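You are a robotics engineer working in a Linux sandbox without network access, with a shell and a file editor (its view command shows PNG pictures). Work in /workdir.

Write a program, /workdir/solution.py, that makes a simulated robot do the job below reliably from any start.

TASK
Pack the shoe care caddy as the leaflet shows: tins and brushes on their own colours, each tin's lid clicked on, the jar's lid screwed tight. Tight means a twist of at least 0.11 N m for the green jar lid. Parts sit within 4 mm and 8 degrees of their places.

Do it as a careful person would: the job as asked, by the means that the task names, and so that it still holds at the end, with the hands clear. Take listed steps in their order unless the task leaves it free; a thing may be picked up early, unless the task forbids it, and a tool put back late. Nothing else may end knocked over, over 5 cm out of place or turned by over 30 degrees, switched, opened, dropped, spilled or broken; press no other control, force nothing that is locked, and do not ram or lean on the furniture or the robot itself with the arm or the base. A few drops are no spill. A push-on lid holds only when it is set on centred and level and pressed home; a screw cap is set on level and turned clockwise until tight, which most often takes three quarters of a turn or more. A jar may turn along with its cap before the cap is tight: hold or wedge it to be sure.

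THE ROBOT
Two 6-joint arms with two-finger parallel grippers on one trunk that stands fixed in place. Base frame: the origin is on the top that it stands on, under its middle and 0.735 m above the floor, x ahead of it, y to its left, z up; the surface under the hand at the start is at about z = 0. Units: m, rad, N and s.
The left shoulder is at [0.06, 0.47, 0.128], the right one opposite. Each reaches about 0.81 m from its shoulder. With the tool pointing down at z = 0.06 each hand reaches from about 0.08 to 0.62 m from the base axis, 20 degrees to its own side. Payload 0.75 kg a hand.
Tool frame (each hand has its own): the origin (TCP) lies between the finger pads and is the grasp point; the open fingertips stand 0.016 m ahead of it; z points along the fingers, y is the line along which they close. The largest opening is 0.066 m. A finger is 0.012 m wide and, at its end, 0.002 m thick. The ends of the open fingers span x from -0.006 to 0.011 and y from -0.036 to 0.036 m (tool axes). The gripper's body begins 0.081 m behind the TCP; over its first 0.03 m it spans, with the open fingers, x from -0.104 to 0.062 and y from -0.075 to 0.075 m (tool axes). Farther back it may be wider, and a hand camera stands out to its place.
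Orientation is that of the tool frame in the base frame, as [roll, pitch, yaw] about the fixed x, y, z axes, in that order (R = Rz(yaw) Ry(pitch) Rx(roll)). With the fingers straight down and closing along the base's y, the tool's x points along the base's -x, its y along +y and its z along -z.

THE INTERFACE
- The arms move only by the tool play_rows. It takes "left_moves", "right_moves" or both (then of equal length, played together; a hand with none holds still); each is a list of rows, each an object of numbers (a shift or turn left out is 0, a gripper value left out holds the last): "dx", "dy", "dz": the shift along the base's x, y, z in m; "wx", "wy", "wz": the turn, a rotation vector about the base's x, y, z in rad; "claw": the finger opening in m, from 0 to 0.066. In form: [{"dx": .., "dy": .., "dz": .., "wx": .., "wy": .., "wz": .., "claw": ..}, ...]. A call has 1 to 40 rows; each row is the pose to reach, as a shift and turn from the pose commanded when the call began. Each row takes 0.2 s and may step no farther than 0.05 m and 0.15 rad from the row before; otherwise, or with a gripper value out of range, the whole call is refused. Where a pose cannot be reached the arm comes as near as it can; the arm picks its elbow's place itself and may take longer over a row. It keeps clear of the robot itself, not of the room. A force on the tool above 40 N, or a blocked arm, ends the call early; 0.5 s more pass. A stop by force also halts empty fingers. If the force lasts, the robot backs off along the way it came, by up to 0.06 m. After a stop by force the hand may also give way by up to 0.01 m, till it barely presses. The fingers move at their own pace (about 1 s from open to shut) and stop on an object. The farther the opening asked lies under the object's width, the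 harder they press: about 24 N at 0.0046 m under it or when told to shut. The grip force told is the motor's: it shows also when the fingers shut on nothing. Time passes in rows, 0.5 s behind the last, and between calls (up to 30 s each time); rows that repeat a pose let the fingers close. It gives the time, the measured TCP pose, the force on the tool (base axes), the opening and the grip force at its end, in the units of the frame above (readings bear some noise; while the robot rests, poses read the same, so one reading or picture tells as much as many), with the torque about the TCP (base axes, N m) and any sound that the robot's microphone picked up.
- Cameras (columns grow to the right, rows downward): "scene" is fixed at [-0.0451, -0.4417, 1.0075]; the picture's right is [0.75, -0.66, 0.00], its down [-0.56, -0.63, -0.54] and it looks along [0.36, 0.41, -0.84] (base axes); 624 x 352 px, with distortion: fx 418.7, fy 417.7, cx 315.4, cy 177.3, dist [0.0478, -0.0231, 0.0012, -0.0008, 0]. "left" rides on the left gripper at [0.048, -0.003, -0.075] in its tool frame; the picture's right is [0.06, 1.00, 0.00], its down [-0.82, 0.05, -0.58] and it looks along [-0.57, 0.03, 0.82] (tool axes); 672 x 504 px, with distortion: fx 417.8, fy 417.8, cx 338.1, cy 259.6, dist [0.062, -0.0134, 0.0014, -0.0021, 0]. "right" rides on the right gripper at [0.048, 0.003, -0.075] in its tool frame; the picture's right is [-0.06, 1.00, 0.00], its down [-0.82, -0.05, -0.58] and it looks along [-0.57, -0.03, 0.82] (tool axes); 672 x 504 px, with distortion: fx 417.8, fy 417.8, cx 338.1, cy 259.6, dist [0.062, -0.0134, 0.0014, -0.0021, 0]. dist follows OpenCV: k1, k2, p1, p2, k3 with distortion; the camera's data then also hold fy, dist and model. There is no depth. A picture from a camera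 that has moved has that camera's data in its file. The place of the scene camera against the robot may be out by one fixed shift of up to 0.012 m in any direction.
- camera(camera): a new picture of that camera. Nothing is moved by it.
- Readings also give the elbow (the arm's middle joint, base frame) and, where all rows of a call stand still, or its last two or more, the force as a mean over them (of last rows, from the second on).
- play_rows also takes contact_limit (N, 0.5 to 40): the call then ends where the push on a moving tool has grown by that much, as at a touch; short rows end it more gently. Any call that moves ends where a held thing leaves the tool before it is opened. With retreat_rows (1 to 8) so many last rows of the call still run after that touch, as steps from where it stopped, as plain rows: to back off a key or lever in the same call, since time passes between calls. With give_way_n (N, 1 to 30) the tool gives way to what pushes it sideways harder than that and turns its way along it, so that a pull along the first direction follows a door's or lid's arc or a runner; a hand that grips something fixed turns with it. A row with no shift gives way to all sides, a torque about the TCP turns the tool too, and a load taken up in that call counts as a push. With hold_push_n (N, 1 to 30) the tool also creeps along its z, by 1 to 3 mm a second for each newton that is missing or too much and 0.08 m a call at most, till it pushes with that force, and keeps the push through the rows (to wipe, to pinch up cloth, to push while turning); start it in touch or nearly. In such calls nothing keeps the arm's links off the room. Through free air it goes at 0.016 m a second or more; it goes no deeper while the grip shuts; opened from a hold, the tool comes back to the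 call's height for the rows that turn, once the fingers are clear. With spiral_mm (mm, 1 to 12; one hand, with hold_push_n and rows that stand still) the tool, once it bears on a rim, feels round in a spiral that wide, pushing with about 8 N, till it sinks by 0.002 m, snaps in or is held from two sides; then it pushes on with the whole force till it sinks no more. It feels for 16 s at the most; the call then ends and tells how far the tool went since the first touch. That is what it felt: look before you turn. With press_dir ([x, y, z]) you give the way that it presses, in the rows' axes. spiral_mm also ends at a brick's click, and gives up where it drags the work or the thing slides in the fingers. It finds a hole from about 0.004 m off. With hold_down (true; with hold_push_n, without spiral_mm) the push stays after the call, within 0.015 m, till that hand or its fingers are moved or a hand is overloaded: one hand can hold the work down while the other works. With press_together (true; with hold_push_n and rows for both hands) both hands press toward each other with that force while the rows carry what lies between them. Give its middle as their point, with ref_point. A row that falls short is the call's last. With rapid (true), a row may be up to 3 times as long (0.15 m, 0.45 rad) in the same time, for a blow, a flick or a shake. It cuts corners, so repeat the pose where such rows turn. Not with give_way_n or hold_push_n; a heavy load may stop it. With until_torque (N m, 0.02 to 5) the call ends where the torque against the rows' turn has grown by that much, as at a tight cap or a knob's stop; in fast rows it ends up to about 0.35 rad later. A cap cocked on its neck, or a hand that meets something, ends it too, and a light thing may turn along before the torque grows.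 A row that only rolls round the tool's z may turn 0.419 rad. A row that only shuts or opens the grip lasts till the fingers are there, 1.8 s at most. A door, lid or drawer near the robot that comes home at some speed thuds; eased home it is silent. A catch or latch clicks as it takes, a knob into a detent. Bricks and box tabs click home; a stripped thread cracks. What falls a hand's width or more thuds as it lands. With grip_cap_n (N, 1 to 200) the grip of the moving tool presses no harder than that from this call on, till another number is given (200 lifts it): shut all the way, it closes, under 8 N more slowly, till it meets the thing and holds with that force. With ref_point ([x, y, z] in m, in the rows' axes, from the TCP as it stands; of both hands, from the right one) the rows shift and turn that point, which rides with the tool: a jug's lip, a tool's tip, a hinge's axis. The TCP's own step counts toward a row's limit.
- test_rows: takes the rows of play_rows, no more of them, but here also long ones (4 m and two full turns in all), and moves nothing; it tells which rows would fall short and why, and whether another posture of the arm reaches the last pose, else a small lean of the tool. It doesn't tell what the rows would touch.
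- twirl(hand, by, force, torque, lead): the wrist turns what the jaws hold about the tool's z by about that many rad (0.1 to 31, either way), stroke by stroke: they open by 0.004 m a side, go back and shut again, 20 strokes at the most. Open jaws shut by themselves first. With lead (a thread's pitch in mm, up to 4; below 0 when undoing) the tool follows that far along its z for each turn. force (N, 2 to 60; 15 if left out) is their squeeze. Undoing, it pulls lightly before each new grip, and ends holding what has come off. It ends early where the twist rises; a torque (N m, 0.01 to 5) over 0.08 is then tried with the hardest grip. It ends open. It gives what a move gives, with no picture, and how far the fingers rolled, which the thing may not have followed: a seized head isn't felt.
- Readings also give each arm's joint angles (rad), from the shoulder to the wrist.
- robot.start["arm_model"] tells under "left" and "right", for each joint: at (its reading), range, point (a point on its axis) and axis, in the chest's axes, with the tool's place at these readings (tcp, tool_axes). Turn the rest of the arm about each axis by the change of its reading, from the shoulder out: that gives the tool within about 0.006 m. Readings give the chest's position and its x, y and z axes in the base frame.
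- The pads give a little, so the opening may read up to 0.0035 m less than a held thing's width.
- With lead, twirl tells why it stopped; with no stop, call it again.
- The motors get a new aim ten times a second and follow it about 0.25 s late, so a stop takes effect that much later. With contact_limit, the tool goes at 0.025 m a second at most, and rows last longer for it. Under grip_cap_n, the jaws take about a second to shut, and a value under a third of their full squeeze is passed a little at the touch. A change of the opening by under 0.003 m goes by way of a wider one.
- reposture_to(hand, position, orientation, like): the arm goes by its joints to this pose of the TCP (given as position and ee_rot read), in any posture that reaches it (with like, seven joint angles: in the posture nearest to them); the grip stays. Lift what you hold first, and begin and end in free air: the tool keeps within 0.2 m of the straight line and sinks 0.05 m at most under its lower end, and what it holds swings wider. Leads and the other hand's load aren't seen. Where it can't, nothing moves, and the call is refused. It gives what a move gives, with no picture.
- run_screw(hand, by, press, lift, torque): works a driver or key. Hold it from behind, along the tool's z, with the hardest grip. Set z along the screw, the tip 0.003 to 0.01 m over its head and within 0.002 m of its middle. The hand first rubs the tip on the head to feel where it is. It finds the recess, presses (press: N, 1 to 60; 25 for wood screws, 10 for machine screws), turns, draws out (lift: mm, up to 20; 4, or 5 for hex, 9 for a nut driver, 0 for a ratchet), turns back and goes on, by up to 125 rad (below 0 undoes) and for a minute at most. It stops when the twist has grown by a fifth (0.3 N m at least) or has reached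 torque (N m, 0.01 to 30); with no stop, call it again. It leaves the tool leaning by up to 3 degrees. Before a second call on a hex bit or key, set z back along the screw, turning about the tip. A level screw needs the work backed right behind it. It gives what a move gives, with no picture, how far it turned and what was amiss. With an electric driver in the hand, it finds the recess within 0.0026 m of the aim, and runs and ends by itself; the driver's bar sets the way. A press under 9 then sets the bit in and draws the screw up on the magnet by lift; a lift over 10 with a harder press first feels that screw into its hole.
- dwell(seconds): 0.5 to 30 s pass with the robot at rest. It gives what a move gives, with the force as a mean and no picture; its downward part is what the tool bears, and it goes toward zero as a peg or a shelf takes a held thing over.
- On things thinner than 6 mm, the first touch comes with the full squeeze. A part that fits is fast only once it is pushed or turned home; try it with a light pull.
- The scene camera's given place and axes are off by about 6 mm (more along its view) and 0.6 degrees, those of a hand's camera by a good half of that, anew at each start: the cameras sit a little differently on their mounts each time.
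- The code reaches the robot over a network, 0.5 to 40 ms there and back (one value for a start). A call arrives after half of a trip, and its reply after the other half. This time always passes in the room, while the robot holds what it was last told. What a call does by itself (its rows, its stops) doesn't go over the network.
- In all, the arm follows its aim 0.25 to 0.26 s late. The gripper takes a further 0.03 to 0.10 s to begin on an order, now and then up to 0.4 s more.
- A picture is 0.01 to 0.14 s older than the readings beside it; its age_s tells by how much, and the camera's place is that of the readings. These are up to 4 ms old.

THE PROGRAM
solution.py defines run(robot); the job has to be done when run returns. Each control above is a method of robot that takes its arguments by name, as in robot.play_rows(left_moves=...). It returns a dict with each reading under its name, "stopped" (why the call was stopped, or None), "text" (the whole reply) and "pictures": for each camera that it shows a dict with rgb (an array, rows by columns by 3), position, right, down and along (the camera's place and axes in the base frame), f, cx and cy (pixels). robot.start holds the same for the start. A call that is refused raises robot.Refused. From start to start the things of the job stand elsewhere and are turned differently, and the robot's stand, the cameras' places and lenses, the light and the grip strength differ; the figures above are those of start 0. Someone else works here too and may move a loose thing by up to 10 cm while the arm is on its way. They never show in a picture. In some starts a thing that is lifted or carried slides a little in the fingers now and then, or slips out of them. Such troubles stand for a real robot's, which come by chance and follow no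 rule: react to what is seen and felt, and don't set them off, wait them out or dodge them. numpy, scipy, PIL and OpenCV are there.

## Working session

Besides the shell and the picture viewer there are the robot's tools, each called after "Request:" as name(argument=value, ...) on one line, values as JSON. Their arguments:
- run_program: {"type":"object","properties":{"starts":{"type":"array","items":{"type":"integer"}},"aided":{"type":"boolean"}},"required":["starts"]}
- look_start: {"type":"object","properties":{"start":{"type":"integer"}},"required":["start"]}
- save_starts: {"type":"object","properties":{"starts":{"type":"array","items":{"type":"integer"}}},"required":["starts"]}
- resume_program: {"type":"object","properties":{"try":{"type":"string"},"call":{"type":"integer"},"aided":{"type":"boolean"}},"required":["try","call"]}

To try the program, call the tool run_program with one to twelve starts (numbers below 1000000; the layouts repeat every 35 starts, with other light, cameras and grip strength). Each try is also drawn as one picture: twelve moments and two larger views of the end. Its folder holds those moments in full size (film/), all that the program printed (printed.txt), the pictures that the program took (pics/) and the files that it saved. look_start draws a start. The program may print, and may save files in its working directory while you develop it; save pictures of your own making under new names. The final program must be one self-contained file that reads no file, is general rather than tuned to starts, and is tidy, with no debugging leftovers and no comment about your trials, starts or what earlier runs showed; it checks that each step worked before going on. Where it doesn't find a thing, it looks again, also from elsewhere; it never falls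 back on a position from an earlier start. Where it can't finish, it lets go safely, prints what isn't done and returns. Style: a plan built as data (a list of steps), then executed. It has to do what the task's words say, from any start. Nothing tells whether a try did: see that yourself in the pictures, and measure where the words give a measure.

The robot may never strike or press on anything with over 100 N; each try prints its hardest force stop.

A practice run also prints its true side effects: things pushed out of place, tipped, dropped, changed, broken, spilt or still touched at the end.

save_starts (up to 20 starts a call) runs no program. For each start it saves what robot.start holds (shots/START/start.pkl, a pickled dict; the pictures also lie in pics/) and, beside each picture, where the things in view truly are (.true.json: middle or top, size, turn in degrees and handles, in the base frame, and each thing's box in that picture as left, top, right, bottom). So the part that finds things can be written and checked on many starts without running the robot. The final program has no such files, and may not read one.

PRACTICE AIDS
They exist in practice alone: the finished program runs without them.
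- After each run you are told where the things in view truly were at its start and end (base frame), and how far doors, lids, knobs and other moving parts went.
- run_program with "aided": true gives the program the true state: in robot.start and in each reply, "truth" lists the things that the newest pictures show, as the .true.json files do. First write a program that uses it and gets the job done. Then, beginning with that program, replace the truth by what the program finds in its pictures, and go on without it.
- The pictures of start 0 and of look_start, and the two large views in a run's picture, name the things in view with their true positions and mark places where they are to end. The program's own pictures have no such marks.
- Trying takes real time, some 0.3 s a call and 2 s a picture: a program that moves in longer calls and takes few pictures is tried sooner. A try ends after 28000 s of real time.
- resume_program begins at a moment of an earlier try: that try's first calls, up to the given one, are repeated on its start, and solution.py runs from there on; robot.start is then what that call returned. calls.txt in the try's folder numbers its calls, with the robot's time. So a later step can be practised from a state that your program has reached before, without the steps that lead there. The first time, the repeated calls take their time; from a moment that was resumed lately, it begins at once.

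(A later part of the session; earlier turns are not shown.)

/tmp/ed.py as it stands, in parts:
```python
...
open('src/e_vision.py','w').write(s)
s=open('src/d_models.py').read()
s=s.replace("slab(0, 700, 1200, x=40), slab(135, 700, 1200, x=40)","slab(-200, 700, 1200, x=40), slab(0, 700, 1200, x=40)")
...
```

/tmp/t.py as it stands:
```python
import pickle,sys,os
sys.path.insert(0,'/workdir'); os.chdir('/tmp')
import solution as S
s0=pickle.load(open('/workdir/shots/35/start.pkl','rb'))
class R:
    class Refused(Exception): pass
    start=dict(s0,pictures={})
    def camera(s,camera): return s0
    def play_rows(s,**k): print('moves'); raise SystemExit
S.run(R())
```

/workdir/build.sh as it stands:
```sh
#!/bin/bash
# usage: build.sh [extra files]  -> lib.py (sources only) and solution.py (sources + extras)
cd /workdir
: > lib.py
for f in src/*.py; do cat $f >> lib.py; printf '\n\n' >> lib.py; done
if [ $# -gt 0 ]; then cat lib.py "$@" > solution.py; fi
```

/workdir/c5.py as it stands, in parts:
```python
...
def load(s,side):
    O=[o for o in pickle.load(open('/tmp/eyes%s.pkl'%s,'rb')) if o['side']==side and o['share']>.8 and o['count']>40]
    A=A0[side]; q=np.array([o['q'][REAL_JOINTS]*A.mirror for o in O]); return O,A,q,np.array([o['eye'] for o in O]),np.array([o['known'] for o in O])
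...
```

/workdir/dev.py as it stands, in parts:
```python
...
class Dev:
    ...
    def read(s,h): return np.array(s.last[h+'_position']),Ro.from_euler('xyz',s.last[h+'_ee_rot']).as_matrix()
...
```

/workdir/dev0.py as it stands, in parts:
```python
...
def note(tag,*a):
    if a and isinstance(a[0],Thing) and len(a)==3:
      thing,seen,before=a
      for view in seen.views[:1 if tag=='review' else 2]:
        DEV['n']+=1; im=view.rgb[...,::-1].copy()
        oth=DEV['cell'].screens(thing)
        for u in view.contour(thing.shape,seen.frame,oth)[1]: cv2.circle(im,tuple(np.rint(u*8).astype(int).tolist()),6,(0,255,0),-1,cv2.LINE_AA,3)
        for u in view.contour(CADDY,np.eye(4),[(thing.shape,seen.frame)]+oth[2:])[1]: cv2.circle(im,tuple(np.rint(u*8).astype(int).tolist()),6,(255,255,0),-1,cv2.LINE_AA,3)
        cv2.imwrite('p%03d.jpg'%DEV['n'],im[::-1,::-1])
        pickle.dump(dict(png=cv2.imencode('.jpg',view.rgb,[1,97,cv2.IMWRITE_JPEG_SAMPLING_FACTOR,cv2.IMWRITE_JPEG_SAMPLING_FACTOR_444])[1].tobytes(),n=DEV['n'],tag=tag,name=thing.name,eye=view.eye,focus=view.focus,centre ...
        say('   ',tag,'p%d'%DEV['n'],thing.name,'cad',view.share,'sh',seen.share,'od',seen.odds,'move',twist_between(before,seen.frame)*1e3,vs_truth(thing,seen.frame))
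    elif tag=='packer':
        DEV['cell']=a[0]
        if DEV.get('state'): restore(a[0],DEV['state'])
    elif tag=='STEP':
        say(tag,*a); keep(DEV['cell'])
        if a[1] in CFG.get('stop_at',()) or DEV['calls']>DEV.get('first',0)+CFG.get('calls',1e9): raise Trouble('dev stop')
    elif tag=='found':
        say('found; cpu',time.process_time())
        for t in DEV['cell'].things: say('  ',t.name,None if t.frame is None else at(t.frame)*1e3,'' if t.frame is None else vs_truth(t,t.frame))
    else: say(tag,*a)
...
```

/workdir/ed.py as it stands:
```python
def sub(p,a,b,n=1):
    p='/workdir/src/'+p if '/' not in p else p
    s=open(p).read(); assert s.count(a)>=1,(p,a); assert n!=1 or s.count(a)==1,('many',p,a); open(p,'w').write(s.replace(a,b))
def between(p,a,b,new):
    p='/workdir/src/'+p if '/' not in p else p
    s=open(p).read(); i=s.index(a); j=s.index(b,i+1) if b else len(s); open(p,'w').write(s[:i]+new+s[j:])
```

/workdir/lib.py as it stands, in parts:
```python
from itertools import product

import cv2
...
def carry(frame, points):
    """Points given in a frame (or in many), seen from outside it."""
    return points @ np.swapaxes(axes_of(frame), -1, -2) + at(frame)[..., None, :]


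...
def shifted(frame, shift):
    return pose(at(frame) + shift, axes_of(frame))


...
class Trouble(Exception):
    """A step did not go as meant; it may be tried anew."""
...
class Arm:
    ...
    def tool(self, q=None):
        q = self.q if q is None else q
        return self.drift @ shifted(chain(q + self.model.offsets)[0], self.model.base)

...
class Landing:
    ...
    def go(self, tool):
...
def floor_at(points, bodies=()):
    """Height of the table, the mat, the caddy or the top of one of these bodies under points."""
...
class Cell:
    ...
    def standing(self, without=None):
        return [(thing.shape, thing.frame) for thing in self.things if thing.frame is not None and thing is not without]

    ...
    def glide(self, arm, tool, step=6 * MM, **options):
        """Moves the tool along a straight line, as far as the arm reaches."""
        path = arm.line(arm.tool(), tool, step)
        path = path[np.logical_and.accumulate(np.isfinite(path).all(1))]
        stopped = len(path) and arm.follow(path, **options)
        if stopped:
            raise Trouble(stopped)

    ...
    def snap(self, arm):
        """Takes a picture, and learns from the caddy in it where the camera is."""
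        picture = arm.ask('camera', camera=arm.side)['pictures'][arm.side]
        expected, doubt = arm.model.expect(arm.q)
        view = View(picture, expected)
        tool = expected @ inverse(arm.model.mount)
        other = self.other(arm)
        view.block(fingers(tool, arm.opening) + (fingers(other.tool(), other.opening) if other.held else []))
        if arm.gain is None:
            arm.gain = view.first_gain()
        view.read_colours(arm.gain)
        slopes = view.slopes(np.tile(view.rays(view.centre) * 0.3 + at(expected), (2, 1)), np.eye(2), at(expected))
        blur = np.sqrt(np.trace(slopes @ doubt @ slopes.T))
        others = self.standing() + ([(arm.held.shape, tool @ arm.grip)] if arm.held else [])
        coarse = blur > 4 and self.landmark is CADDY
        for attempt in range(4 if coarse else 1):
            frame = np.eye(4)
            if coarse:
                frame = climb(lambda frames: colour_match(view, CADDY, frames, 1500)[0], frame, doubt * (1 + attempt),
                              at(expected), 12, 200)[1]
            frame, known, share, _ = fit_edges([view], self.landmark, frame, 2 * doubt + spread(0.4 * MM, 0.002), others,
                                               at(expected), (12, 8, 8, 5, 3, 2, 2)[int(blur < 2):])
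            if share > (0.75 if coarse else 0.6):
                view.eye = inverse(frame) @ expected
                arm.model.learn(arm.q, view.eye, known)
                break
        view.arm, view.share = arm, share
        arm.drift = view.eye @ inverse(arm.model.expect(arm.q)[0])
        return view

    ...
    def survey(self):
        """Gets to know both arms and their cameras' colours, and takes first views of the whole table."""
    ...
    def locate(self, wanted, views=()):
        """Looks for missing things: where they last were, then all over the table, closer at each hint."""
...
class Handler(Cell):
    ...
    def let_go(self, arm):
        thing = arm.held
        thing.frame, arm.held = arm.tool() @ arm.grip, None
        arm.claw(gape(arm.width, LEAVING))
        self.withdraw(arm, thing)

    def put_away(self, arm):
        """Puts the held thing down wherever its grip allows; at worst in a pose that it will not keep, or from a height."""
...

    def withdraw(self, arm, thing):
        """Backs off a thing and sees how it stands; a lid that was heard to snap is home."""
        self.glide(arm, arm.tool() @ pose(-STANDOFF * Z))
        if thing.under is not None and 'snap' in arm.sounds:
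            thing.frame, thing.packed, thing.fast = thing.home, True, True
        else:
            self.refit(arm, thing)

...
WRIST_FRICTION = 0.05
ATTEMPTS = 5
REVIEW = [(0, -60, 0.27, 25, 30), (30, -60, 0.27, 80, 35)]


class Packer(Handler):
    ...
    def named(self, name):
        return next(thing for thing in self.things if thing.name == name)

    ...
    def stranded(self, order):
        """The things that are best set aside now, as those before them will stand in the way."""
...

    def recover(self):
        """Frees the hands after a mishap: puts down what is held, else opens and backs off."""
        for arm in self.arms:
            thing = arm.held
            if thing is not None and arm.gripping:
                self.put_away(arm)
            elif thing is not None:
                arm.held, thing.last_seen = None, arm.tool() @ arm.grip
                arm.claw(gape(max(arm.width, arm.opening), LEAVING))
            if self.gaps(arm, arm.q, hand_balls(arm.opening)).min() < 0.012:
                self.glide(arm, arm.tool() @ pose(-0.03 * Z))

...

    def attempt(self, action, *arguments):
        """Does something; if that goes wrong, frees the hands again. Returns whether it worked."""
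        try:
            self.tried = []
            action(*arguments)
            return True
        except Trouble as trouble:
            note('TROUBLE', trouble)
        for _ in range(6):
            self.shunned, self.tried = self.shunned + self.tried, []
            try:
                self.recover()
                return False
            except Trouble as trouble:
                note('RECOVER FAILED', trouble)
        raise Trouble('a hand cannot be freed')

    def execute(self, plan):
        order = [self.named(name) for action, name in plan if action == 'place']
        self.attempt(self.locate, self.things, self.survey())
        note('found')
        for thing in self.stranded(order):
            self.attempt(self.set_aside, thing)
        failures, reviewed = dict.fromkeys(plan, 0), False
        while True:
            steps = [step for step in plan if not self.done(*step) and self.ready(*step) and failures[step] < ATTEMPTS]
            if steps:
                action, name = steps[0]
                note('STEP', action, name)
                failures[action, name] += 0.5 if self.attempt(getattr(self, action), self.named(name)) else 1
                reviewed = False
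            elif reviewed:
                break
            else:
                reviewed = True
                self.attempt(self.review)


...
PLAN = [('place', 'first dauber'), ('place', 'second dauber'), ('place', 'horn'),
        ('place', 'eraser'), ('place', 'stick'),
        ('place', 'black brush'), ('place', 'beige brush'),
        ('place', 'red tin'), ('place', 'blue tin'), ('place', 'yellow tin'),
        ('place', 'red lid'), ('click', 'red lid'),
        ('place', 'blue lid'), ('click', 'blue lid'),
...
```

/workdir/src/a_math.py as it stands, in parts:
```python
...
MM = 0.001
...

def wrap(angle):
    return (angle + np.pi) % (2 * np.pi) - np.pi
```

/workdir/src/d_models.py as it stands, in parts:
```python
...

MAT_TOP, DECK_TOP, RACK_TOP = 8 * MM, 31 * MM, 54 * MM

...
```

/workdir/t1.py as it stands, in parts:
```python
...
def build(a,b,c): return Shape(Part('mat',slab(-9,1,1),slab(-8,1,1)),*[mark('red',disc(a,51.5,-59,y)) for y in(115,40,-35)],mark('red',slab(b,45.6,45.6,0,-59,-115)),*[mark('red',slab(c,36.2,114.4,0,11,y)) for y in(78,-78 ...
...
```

```bash
cd /workdir && cat > e1.py <<'EOF'
from ed import *
sub('a_math.py','from itertools import product\n','''"""Packs the shoe care caddy.

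The hand cameras find the caddy and the loose things by fitting models of their shapes to edges and colours.
Every picture that shows the caddy also corrects the arm's readings, so all poses are kept in the caddy's frame.
PLAN, at the end, lists the steps. Each is checked by sight, sound or torque, and tried anew if it did not work.
"""
from itertools import product
''')
sub('g_cell.py','''        view.arm, view.share = arm, share
''','''        note('snap', view, share)
        view.arm = arm
''')
sub('/workdir/dev0.py',"    elif tag=='packer':","    elif tag=='snap': a[0].share=a[1]\n    elif tag=='packer':")
sub('h_pack.py','''    def withdraw(self, arm, thing):''','''    def leave_here(self, arm):
        """Lowers the held thing straight onto whatever is under it, and lets go."""
        corners = carry(arm.tool() @ arm.grip, arm.held.shape.corners)
        height = (corners[:, 2] - floor_at(corners, self.standing())).min()
        self.glide(arm, shifted(arm.tool(), -max(height, 0) * Z), touching=True, contact_limit=10, heed=False)
        self.let_go(arm)

    def withdraw(self, arm, thing):''')
sub('h_pack.py','''        self.glide(arm, shifted(arm.tool(), -max(height, 0) * Z), touching=True, contact_limit=10, heed=False)
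''','''        with suppress(Trouble):
            self.glide(arm, shifted(arm.tool(), -max(height, 0) * Z), touching=True, contact_limit=10)
''')
sub('a_math.py','from itertools import product\n','from contextlib import suppress\nfrom itertools import product\n')
sub('i_job.py','''    def recover(self):
        """Frees the hands after a mishap: puts down what is held, else opens and backs off."""
''','''    def recover(self, put_down):
        """Frees the hands after a mishap: puts down what is held, else opens and backs off."""
''')
sub('i_job.py','''                self.put_away(arm)
''','''                put_down(arm)
''')
between('i_job.py','    def attempt(self','        for thing in self.stranded','''    def attempt(self, action, *arguments):
        """Does something; if that goes wrong, frees the hands again. Returns whether it worked."""
        try:
            self.tried = []
            action(*arguments)
            return True
        except MISHAPS as trouble:
            note('TROUBLE', trouble)
            print('Setback:', trouble)
        for put_down in [self.put_away] * 5 + [self.leave_here] * 3:
            self.shunned, self.tried = self.shunned + self.tried, []
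            try:
                self.recover(put_down)
                return False
            except MISHAPS as trouble:
                note('RECOVER FAILED', trouble)
                print('Setback in freeing the hands:', trouble)
        raise Trouble('a hand cannot be freed')

    def take_stock(self):
        self.locate(self.things, self.survey())

    def clear_ahead(self, order):
        for thing in self.stranded(order):
            self.attempt(self.set_aside, thing)

    def execute(self, plan):
        """Takes the first step that is open, until none is; then looks the work over, which may open some again."""
        if not any(self.attempt(self.take_stock) for _ in range(3)):
            raise Trouble('the table cannot be surveyed')
        note('found')
        self.attempt(self.clear_ahead, [self.named(name) for action, name in plan if action == 'place'])
''')
between('i_job.py','''        for thing in self.stranded(order):
            self.attempt(self.set_aside, thing)
        failures''','        failures','')
sub('i_job.py','ATTEMPTS = 5\n','ATTEMPTS = 5\nMISHAPS = (Trouble, ValueError)  # the latter comes from a fit that has no solution\n')
EOF
python3 e1.py; sed -n 185,255p src/i_job.py
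cat > final.sh <<'EOF'
#!/bin/bash
# builds the clean solution.py
cd /workdir && ./build.sh && grep -v "^ *note(" lib.py | python3 -c "
import sys; sys.stdout.write(sys.stdin.read().rstrip()+'\n')" > solution.py && python3 -c "
import ast,builtins,re
s=open('/workdir/solution.py').read(); t=ast.parse(s)
names=[n.id for n in ast.walk(t) if isinstance(n,ast.Name) and isinstance(n.ctx,ast.Load)]+[n.attr for n in ast.walk(t) if isinstance(n,ast.Attribute) and isinstance(n.ctx,ast.Load)]
defs=[n.name for n in ast.walk(t) if isinstance(n,(ast.FunctionDef,ast.ClassDef))]+[n.id for n in ast.walk(t) if isinstance(n,ast.Name) and isinstance(n.ctx,ast.Store)]+[n.attr for n in ast.walk(t) if isinstance(n,ast.Attribute) and isinstance(n.ctx,ast.Store)]+[a.arg for n in ast.walk(t) if isinstance(n,ast.arguments) for a in n.args+([n.vararg] if n.vararg else [])+([n.kwarg] if n.kwarg else [])]+[(a.asname or a.name) for n in ast.walk(t) if isinstance(n,(ast.Import,ast.ImportFrom)) for a in n.names]+[n.name for n in ast.walk(t) if isinstance(n,ast.ExceptHandler) and n.name]
print('unused',sorted(set(defs)-set(names)))
print('undefined',sorted({n.id for n in ast.walk(t) if isinstance(n,ast.Name)}-set(defs)-set(dir(builtins))))
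print('lines',s.count('\n'),'longest',max(map(len,s.split('\n'))),'note' in s, 'open(' in s)
"
EOF
chmod +x final.sh; ./final.sh; python3 -m pyflakes solution.py 2>&1 | head
```

```text
            print('Setback:', trouble)
        for put_down in [self.put_away] * 5 + [self.leave_here] * 3:
            self.shunned, self.tried = self.shunned + self.tried, []
            try:
                self.recover(put_down)
                return False
            except MISHAPS as trouble:
                note('RECOVER FAILED', trouble)
                print('Setback in freeing the hands:', trouble)
        raise Trouble('a hand cannot be freed')

    def take_stock(self):
        self.locate(self.things, self.survey())

    def clear_ahead(self, order):
        for thing in self.stranded(order):
            self.attempt(self.set_aside, thing)

    def execute(self, plan):
        """Takes the first step that is open, until none is; then looks the work over, which may open some again."""
        if not any(self.attempt(self.take_stock) for _ in range(3)):
            raise Trouble('the table cannot be surveyed')
        note('found')
        self.attempt(self.clear_ahead, [self.named(name) for action, name in plan if action == 'place'])
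        failures, reviewed = dict.fromkeys(plan, 0), False
        while True:
            steps = [step for step in plan if not self.done(*step) and self.ready(*step) and failures[step] < ATTEMPTS]
            if steps:
                action, name = steps[0]
                note('STEP', action, name)
                failures[action, name] += 0.5 if self.attempt(getattr(self, action), self.named(name)) else 1
                reviewed = False
            elif reviewed:
                break
            else:
                reviewed = True
                self.attempt(self.review)


# The leaflet's steps, in its order.
PLAN = [('place', 'first dauber'), ('place', 'second dauber'), ('place', 'horn'),
        ('place', 'eraser'), ('place', 'stick'),
        ('place', 'black brush'), ('place', 'beige brush'),
        ('place', 'red tin'), ('place', 'blue tin'), ('place', 'yellow tin'),
        ('place', 'red lid'), ('click', 'red lid'),
        ('place', 'blue lid'), ('click', 'blue lid'),
        ('place', 'yellow lid'), ('click', 'yellow lid'),
        ('place', 'jar'), ('place', 'jar lid'), ('screw', 'jar lid')]


def run(robot):
    packer = Packer(robot)
    note('packer', packer)
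    try:
        packer.execute(PLAN)
    except Trouble as trouble:
        print('Stopped:', trouble)
    for arm in packer.arms:
        try:
            packer.park(arm)
        except Trouble as trouble:
            print('The', arm.side, 'arm is not parked:', trouble)
    for step in PLAN:
        if not packer.done(*step):
            print('Not done:', *step)
unused ['DECK_TOP', 'RACK_TOP', '_', '__init__', 'click', 'run', 'screw', 'wrap']
undefined []
lines 2231 longest 134 False False
python3.13: No module named pyflakes
```

```bash
cd /workdir && cat > e1.py <<'EOF'
from ed import *
sub('d_models.py','MAT_TOP, DECK_TOP, RACK_TOP = 8 * MM, 31 * MM, 54 * MM','MAT_TOP = 8 * MM')
between('a_math.py','\n\ndef wrap(',None,'')
EOF
python3 e1.py; tail -4 src/a_math.py; ./final.sh; mkdir -p bak/c12a; cp src/*.py bak/c12a; cp solution.py bak/c12a/final.txt; OMP_NUM_THREADS=1 python3 /tmp/t.py | tail -3
```

```text
def tool_axes(yaw=0.0, pitch=0.0, roll=0.0):
    """Fingers down, leaning by pitch toward the heading yaw, where the hand camera also looks."""
    return about(Z, yaw) @ about(-Y, pitch) @ about(X, roll) @ np.diag([-1.0, 1.0, -1.0])
unused ['_', '__init__', 'click', 'run', 'screw']
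undefined []
lines 2227 longest 134 False False
Traceback (most recent call last):
  File "/tmp/t.py", line 10, in <module>
    S.run(R())
    ~~~~~^^^^^
  File "/workdir/solution.py", line 2215, in run
    packer = Packer(robot)
  File "/workdir/solution.py", line 1352, in __init__
    self.arms = [Arm(robot, side) for side in ('left', 'right')]
                 ~~~^^^^^^^^^^^^^
  File "/workdir/solution.py", line 218, in __init__
    self.model = ArmModel(self.shoulder - CADDY_GUESS, self.read_mount())
                                                       ~~~~~~~~~~~~~~~^^
  File "/workdir/solution.py", line 226, in read_mount
    return inverse(read) @ picture_pose(self.reply['pictures'][self.side])
                                        ~~~~~~~~~~~~~~~~~~~~~~^^^^^^^^^^^
KeyError: 'left'
```

```bash
cd /workdir && cat /tmp/t.py; python3 -c "
import pickle,glob
for f in sorted(glob.glob('shots/*/start.pkl'))[:60]:
    s=pickle.load(open(f,'rb')); print(f.split('/')[1],list(s['pictures']),end='; ')
"; ls runs/031_start117/pics | head -5
```

```text
import pickle,sys,os
sys.path.insert(0,'/workdir'); os.chdir('/tmp')
import solution as S
s0=pickle.load(open('/workdir/shots/35/start.pkl','rb'))
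class R:
    class Refused(Exception): pass
    start=dict(s0,pictures={})
    def camera(s,camera): return s0
    def play_rows(s,**k): print('moves'); raise SystemExit
S.run(R())
0 ['scene', 'right', 'left']; 1 ['scene', 'right', 'left']; 10 ['scene', 'right', 'left']; 11 ['scene', 'right', 'left']; 12 ['scene', 'right', 'left']; 13 ['scene', 'right', 'left']; 14 ['scene', 'right', 'left']; 15 ['scene', 'right', 'left']; 16 ['scene', 'right', 'left']; 17 ['scene', 'right', 'left']; 18 ['scene', 'right', 'left']; 19 ['scene', 'right', 'left']; 2 ['scene', 'right', 'left']; 20 ['scene', 'right', 'left']; 21 ['scene', 'right', 'left']; 22 ['scene', 'right', 'left']; 23 ['scene', 'right', 'left']; 24 ['scene', 'right', 'left']; 25 ['scene', 'right', 'left']; 26 ['scene', 'right', 'left']; 27 ['scene', 'right', 'left']; 28 ['scene', 'right', 'left']; 29 ['scene', 'right', 'left']; 3 ['scene', 'right', 'left']; 30 ['scene', 'right', 'left']; 31 ['scene', 'right', 'left']; 32 ['scene', 'right', 'left']; 33 ['scene', 'right', 'left']; 34 ['scene', 'right', 'left']; 35 ['scene', 'right', 'left']; 36 ['scene', 'right', 'left']; 37 ['scene', 'right', 'left']; 38 ['scene', 'right', 'left']; 39 ['scene', 'right', 'left']; 4 ['scene', 'right', 'left']; 40 ['scene', 'right', 'left']; 42 ['scene', 'right', 'left']; 47 ['scene', 'right', 'left']; 5 ['scene', 'right', 'left']; 51 ['scene', 'right', 'left']; 56 ['scene', 'right', 'left']; 6 ['scene', 'right', 'left']; 61 ['scene', 'right', 'left']; 64 ['scene', 'right', 'left']; 7 ['scene', 'right', 'left']; 8 ['scene', 'right', 'left']; 9 ['scene', 'right', 'left']; 000_left.json
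000_left.png
000_right.json
000_right.png
000_scene.json
```

```bash
cd /workdir && sed -i 's/start=dict(s0,pictures={})/start=s0/' /tmp/t.py && OMP_NUM_THREADS=1 python3 /tmp/t.py | tail -3
```

```text
moves
```

Request:
run_program(starts=[124], aided=false)

```text
start 124: the program ran to its end; ended at 1159 s after 483 calls; force stops 0; side effects: none; picture: runs/032_start124/film.png
truly, at the start (base frame, m): red wax tin middle [0.517, 0.325, 0.019], turned 127.0 degrees; blue wax tin middle [0.418, 0.252, 0.019], turned 13.0 degrees; yellow wax tin middle [0.387, 0.347, 0.019], turned -90.0 degrees; shoe cream jar middle [0.226, 0.425, 0.033], turned -63.0 degrees; black travel brush middle [0.277, -0.239, 0.025], turned 89.0 degrees; beige travel brush middle [0.364, -0.218, 0.025], turned -88.0 degrees; dauber brush middle [0.314, -0.325, 0.06], turned 179.0 degrees; dauber brush middle [0.346, -0.414, 0.052], turned 154.0 degrees; pocket horn middle [0.449, -0.299, 0.072], turned -90.0 degrees; suede eraser middle [0.453, -0.44, 0.01], turned -2.0 degrees; proofing stick middle [0.214, -0.271, 0.047], turned 81.0 degrees; red wax lid middle [0.199, 0.323, 0.011], turned -152.0 degrees; blue wax lid middle [0.287, 0.541, 0.005], turned 160.0 degrees; yellow wax lid middle [0.495, 0.538, 0.005], turned -97.0 degrees; green jar lid middle [0.504, 0.446, 0.015], turned -91.0 degrees; shoe care caddy middle [0.358, 0.042, 0.031], turned -90.0 degrees
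truly, at the end (base frame, m): red wax tin middle [0.3, 0.157, 0.033], turned 85.0 degrees; blue wax tin middle [0.298, 0.082, 0.033], turned -92.0 degrees; yellow wax tin middle [0.3, 0.007, 0.033], turned 148.0 degrees; shoe cream jar middle [0.299, -0.073, 0.047], turned -2.0 degrees; black travel brush middle [0.369, 0.121, 0.039], turned -90.0 degrees; beige travel brush middle [0.368, -0.035, 0.039], turned -90.0 degrees; dauber brush middle [0.432, 0.17, 0.074], turned -101.0 degrees; dauber brush middle [0.433, 0.112, 0.074], turned -173.0 degrees; pocket horn middle [0.431, 0.05, 0.082], turned -91.0 degrees; suede eraser middle [0.432, -0.019, 0.051], turned 90.0 degrees; proofing stick middle [0.432, -0.084, 0.061], turned 50.0 degrees; red wax lid middle [0.299, 0.157, 0.042], turned -149.0 degrees; blue wax lid middle [0.298, 0.081, 0.042], turned 105.0 degrees; yellow wax lid middle [0.3, 0.007, 0.042], turned -177.0 degrees; green jar lid middle [0.299, -0.073, 0.067], turned -122.0 degrees; drying block middle [0.452, -0.243, 0.023], turned -90.0 degrees
```

View /workdir/runs/032_start124/film.png

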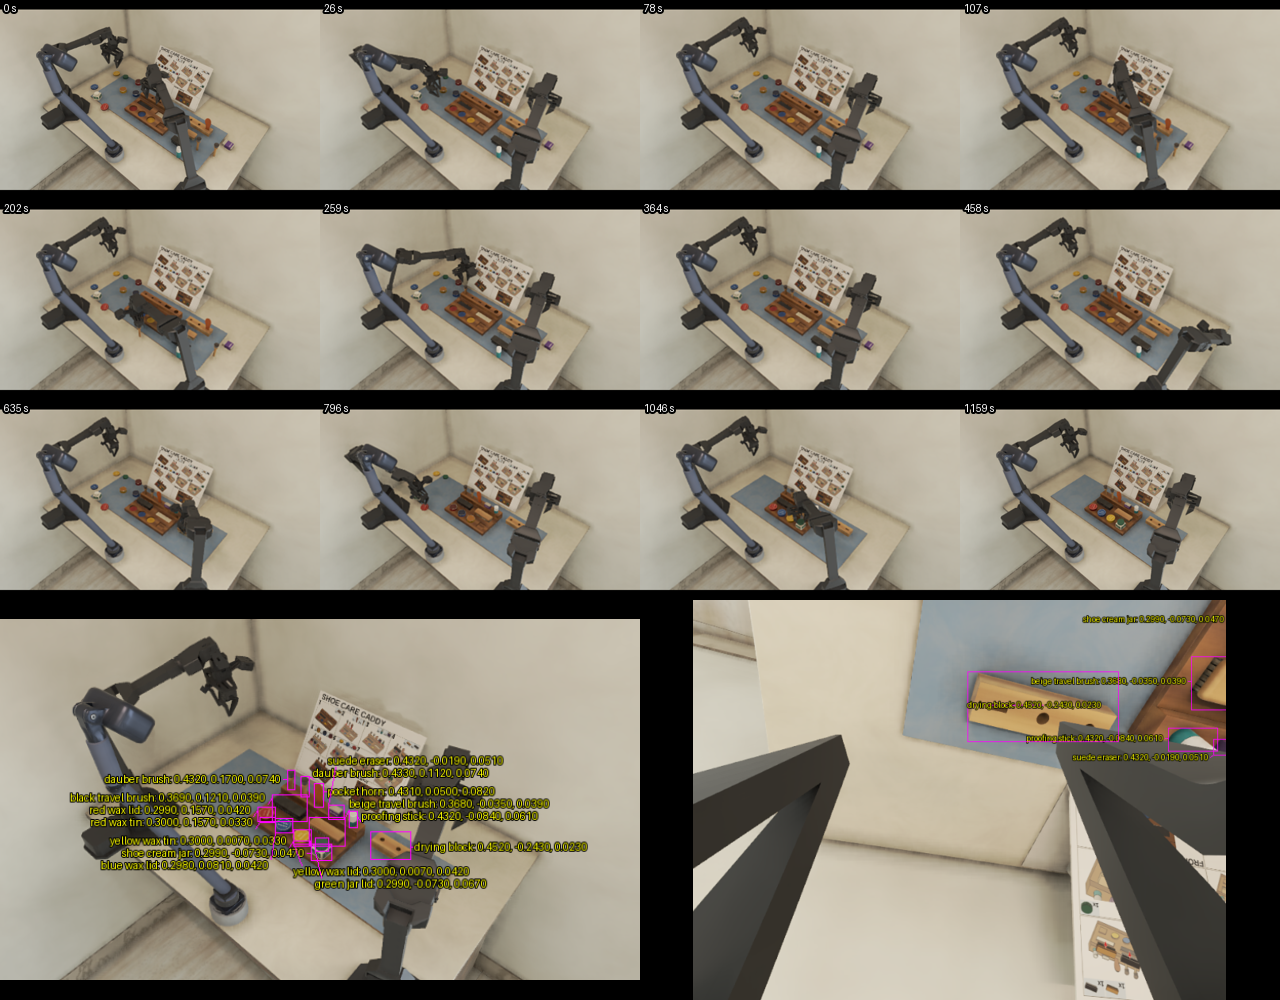

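```bash
cd /workdir && cat runs/032_start124/printed.txt; ls runs/032_start124; grep -n -i "snap\|torque" runs/032_start124/calls.txt | head; tail -3 runs/032_start124/calls.txt | cut -c1-200; ./build.sh dev0.py; cat dev.cfg
```

```text
calls.txt
film
film.png
pics
printed.txt
solution.py
481 1153.9 s play_rows
482 1153.9 s camera
483 1158.7 s play_rows
dict()
```

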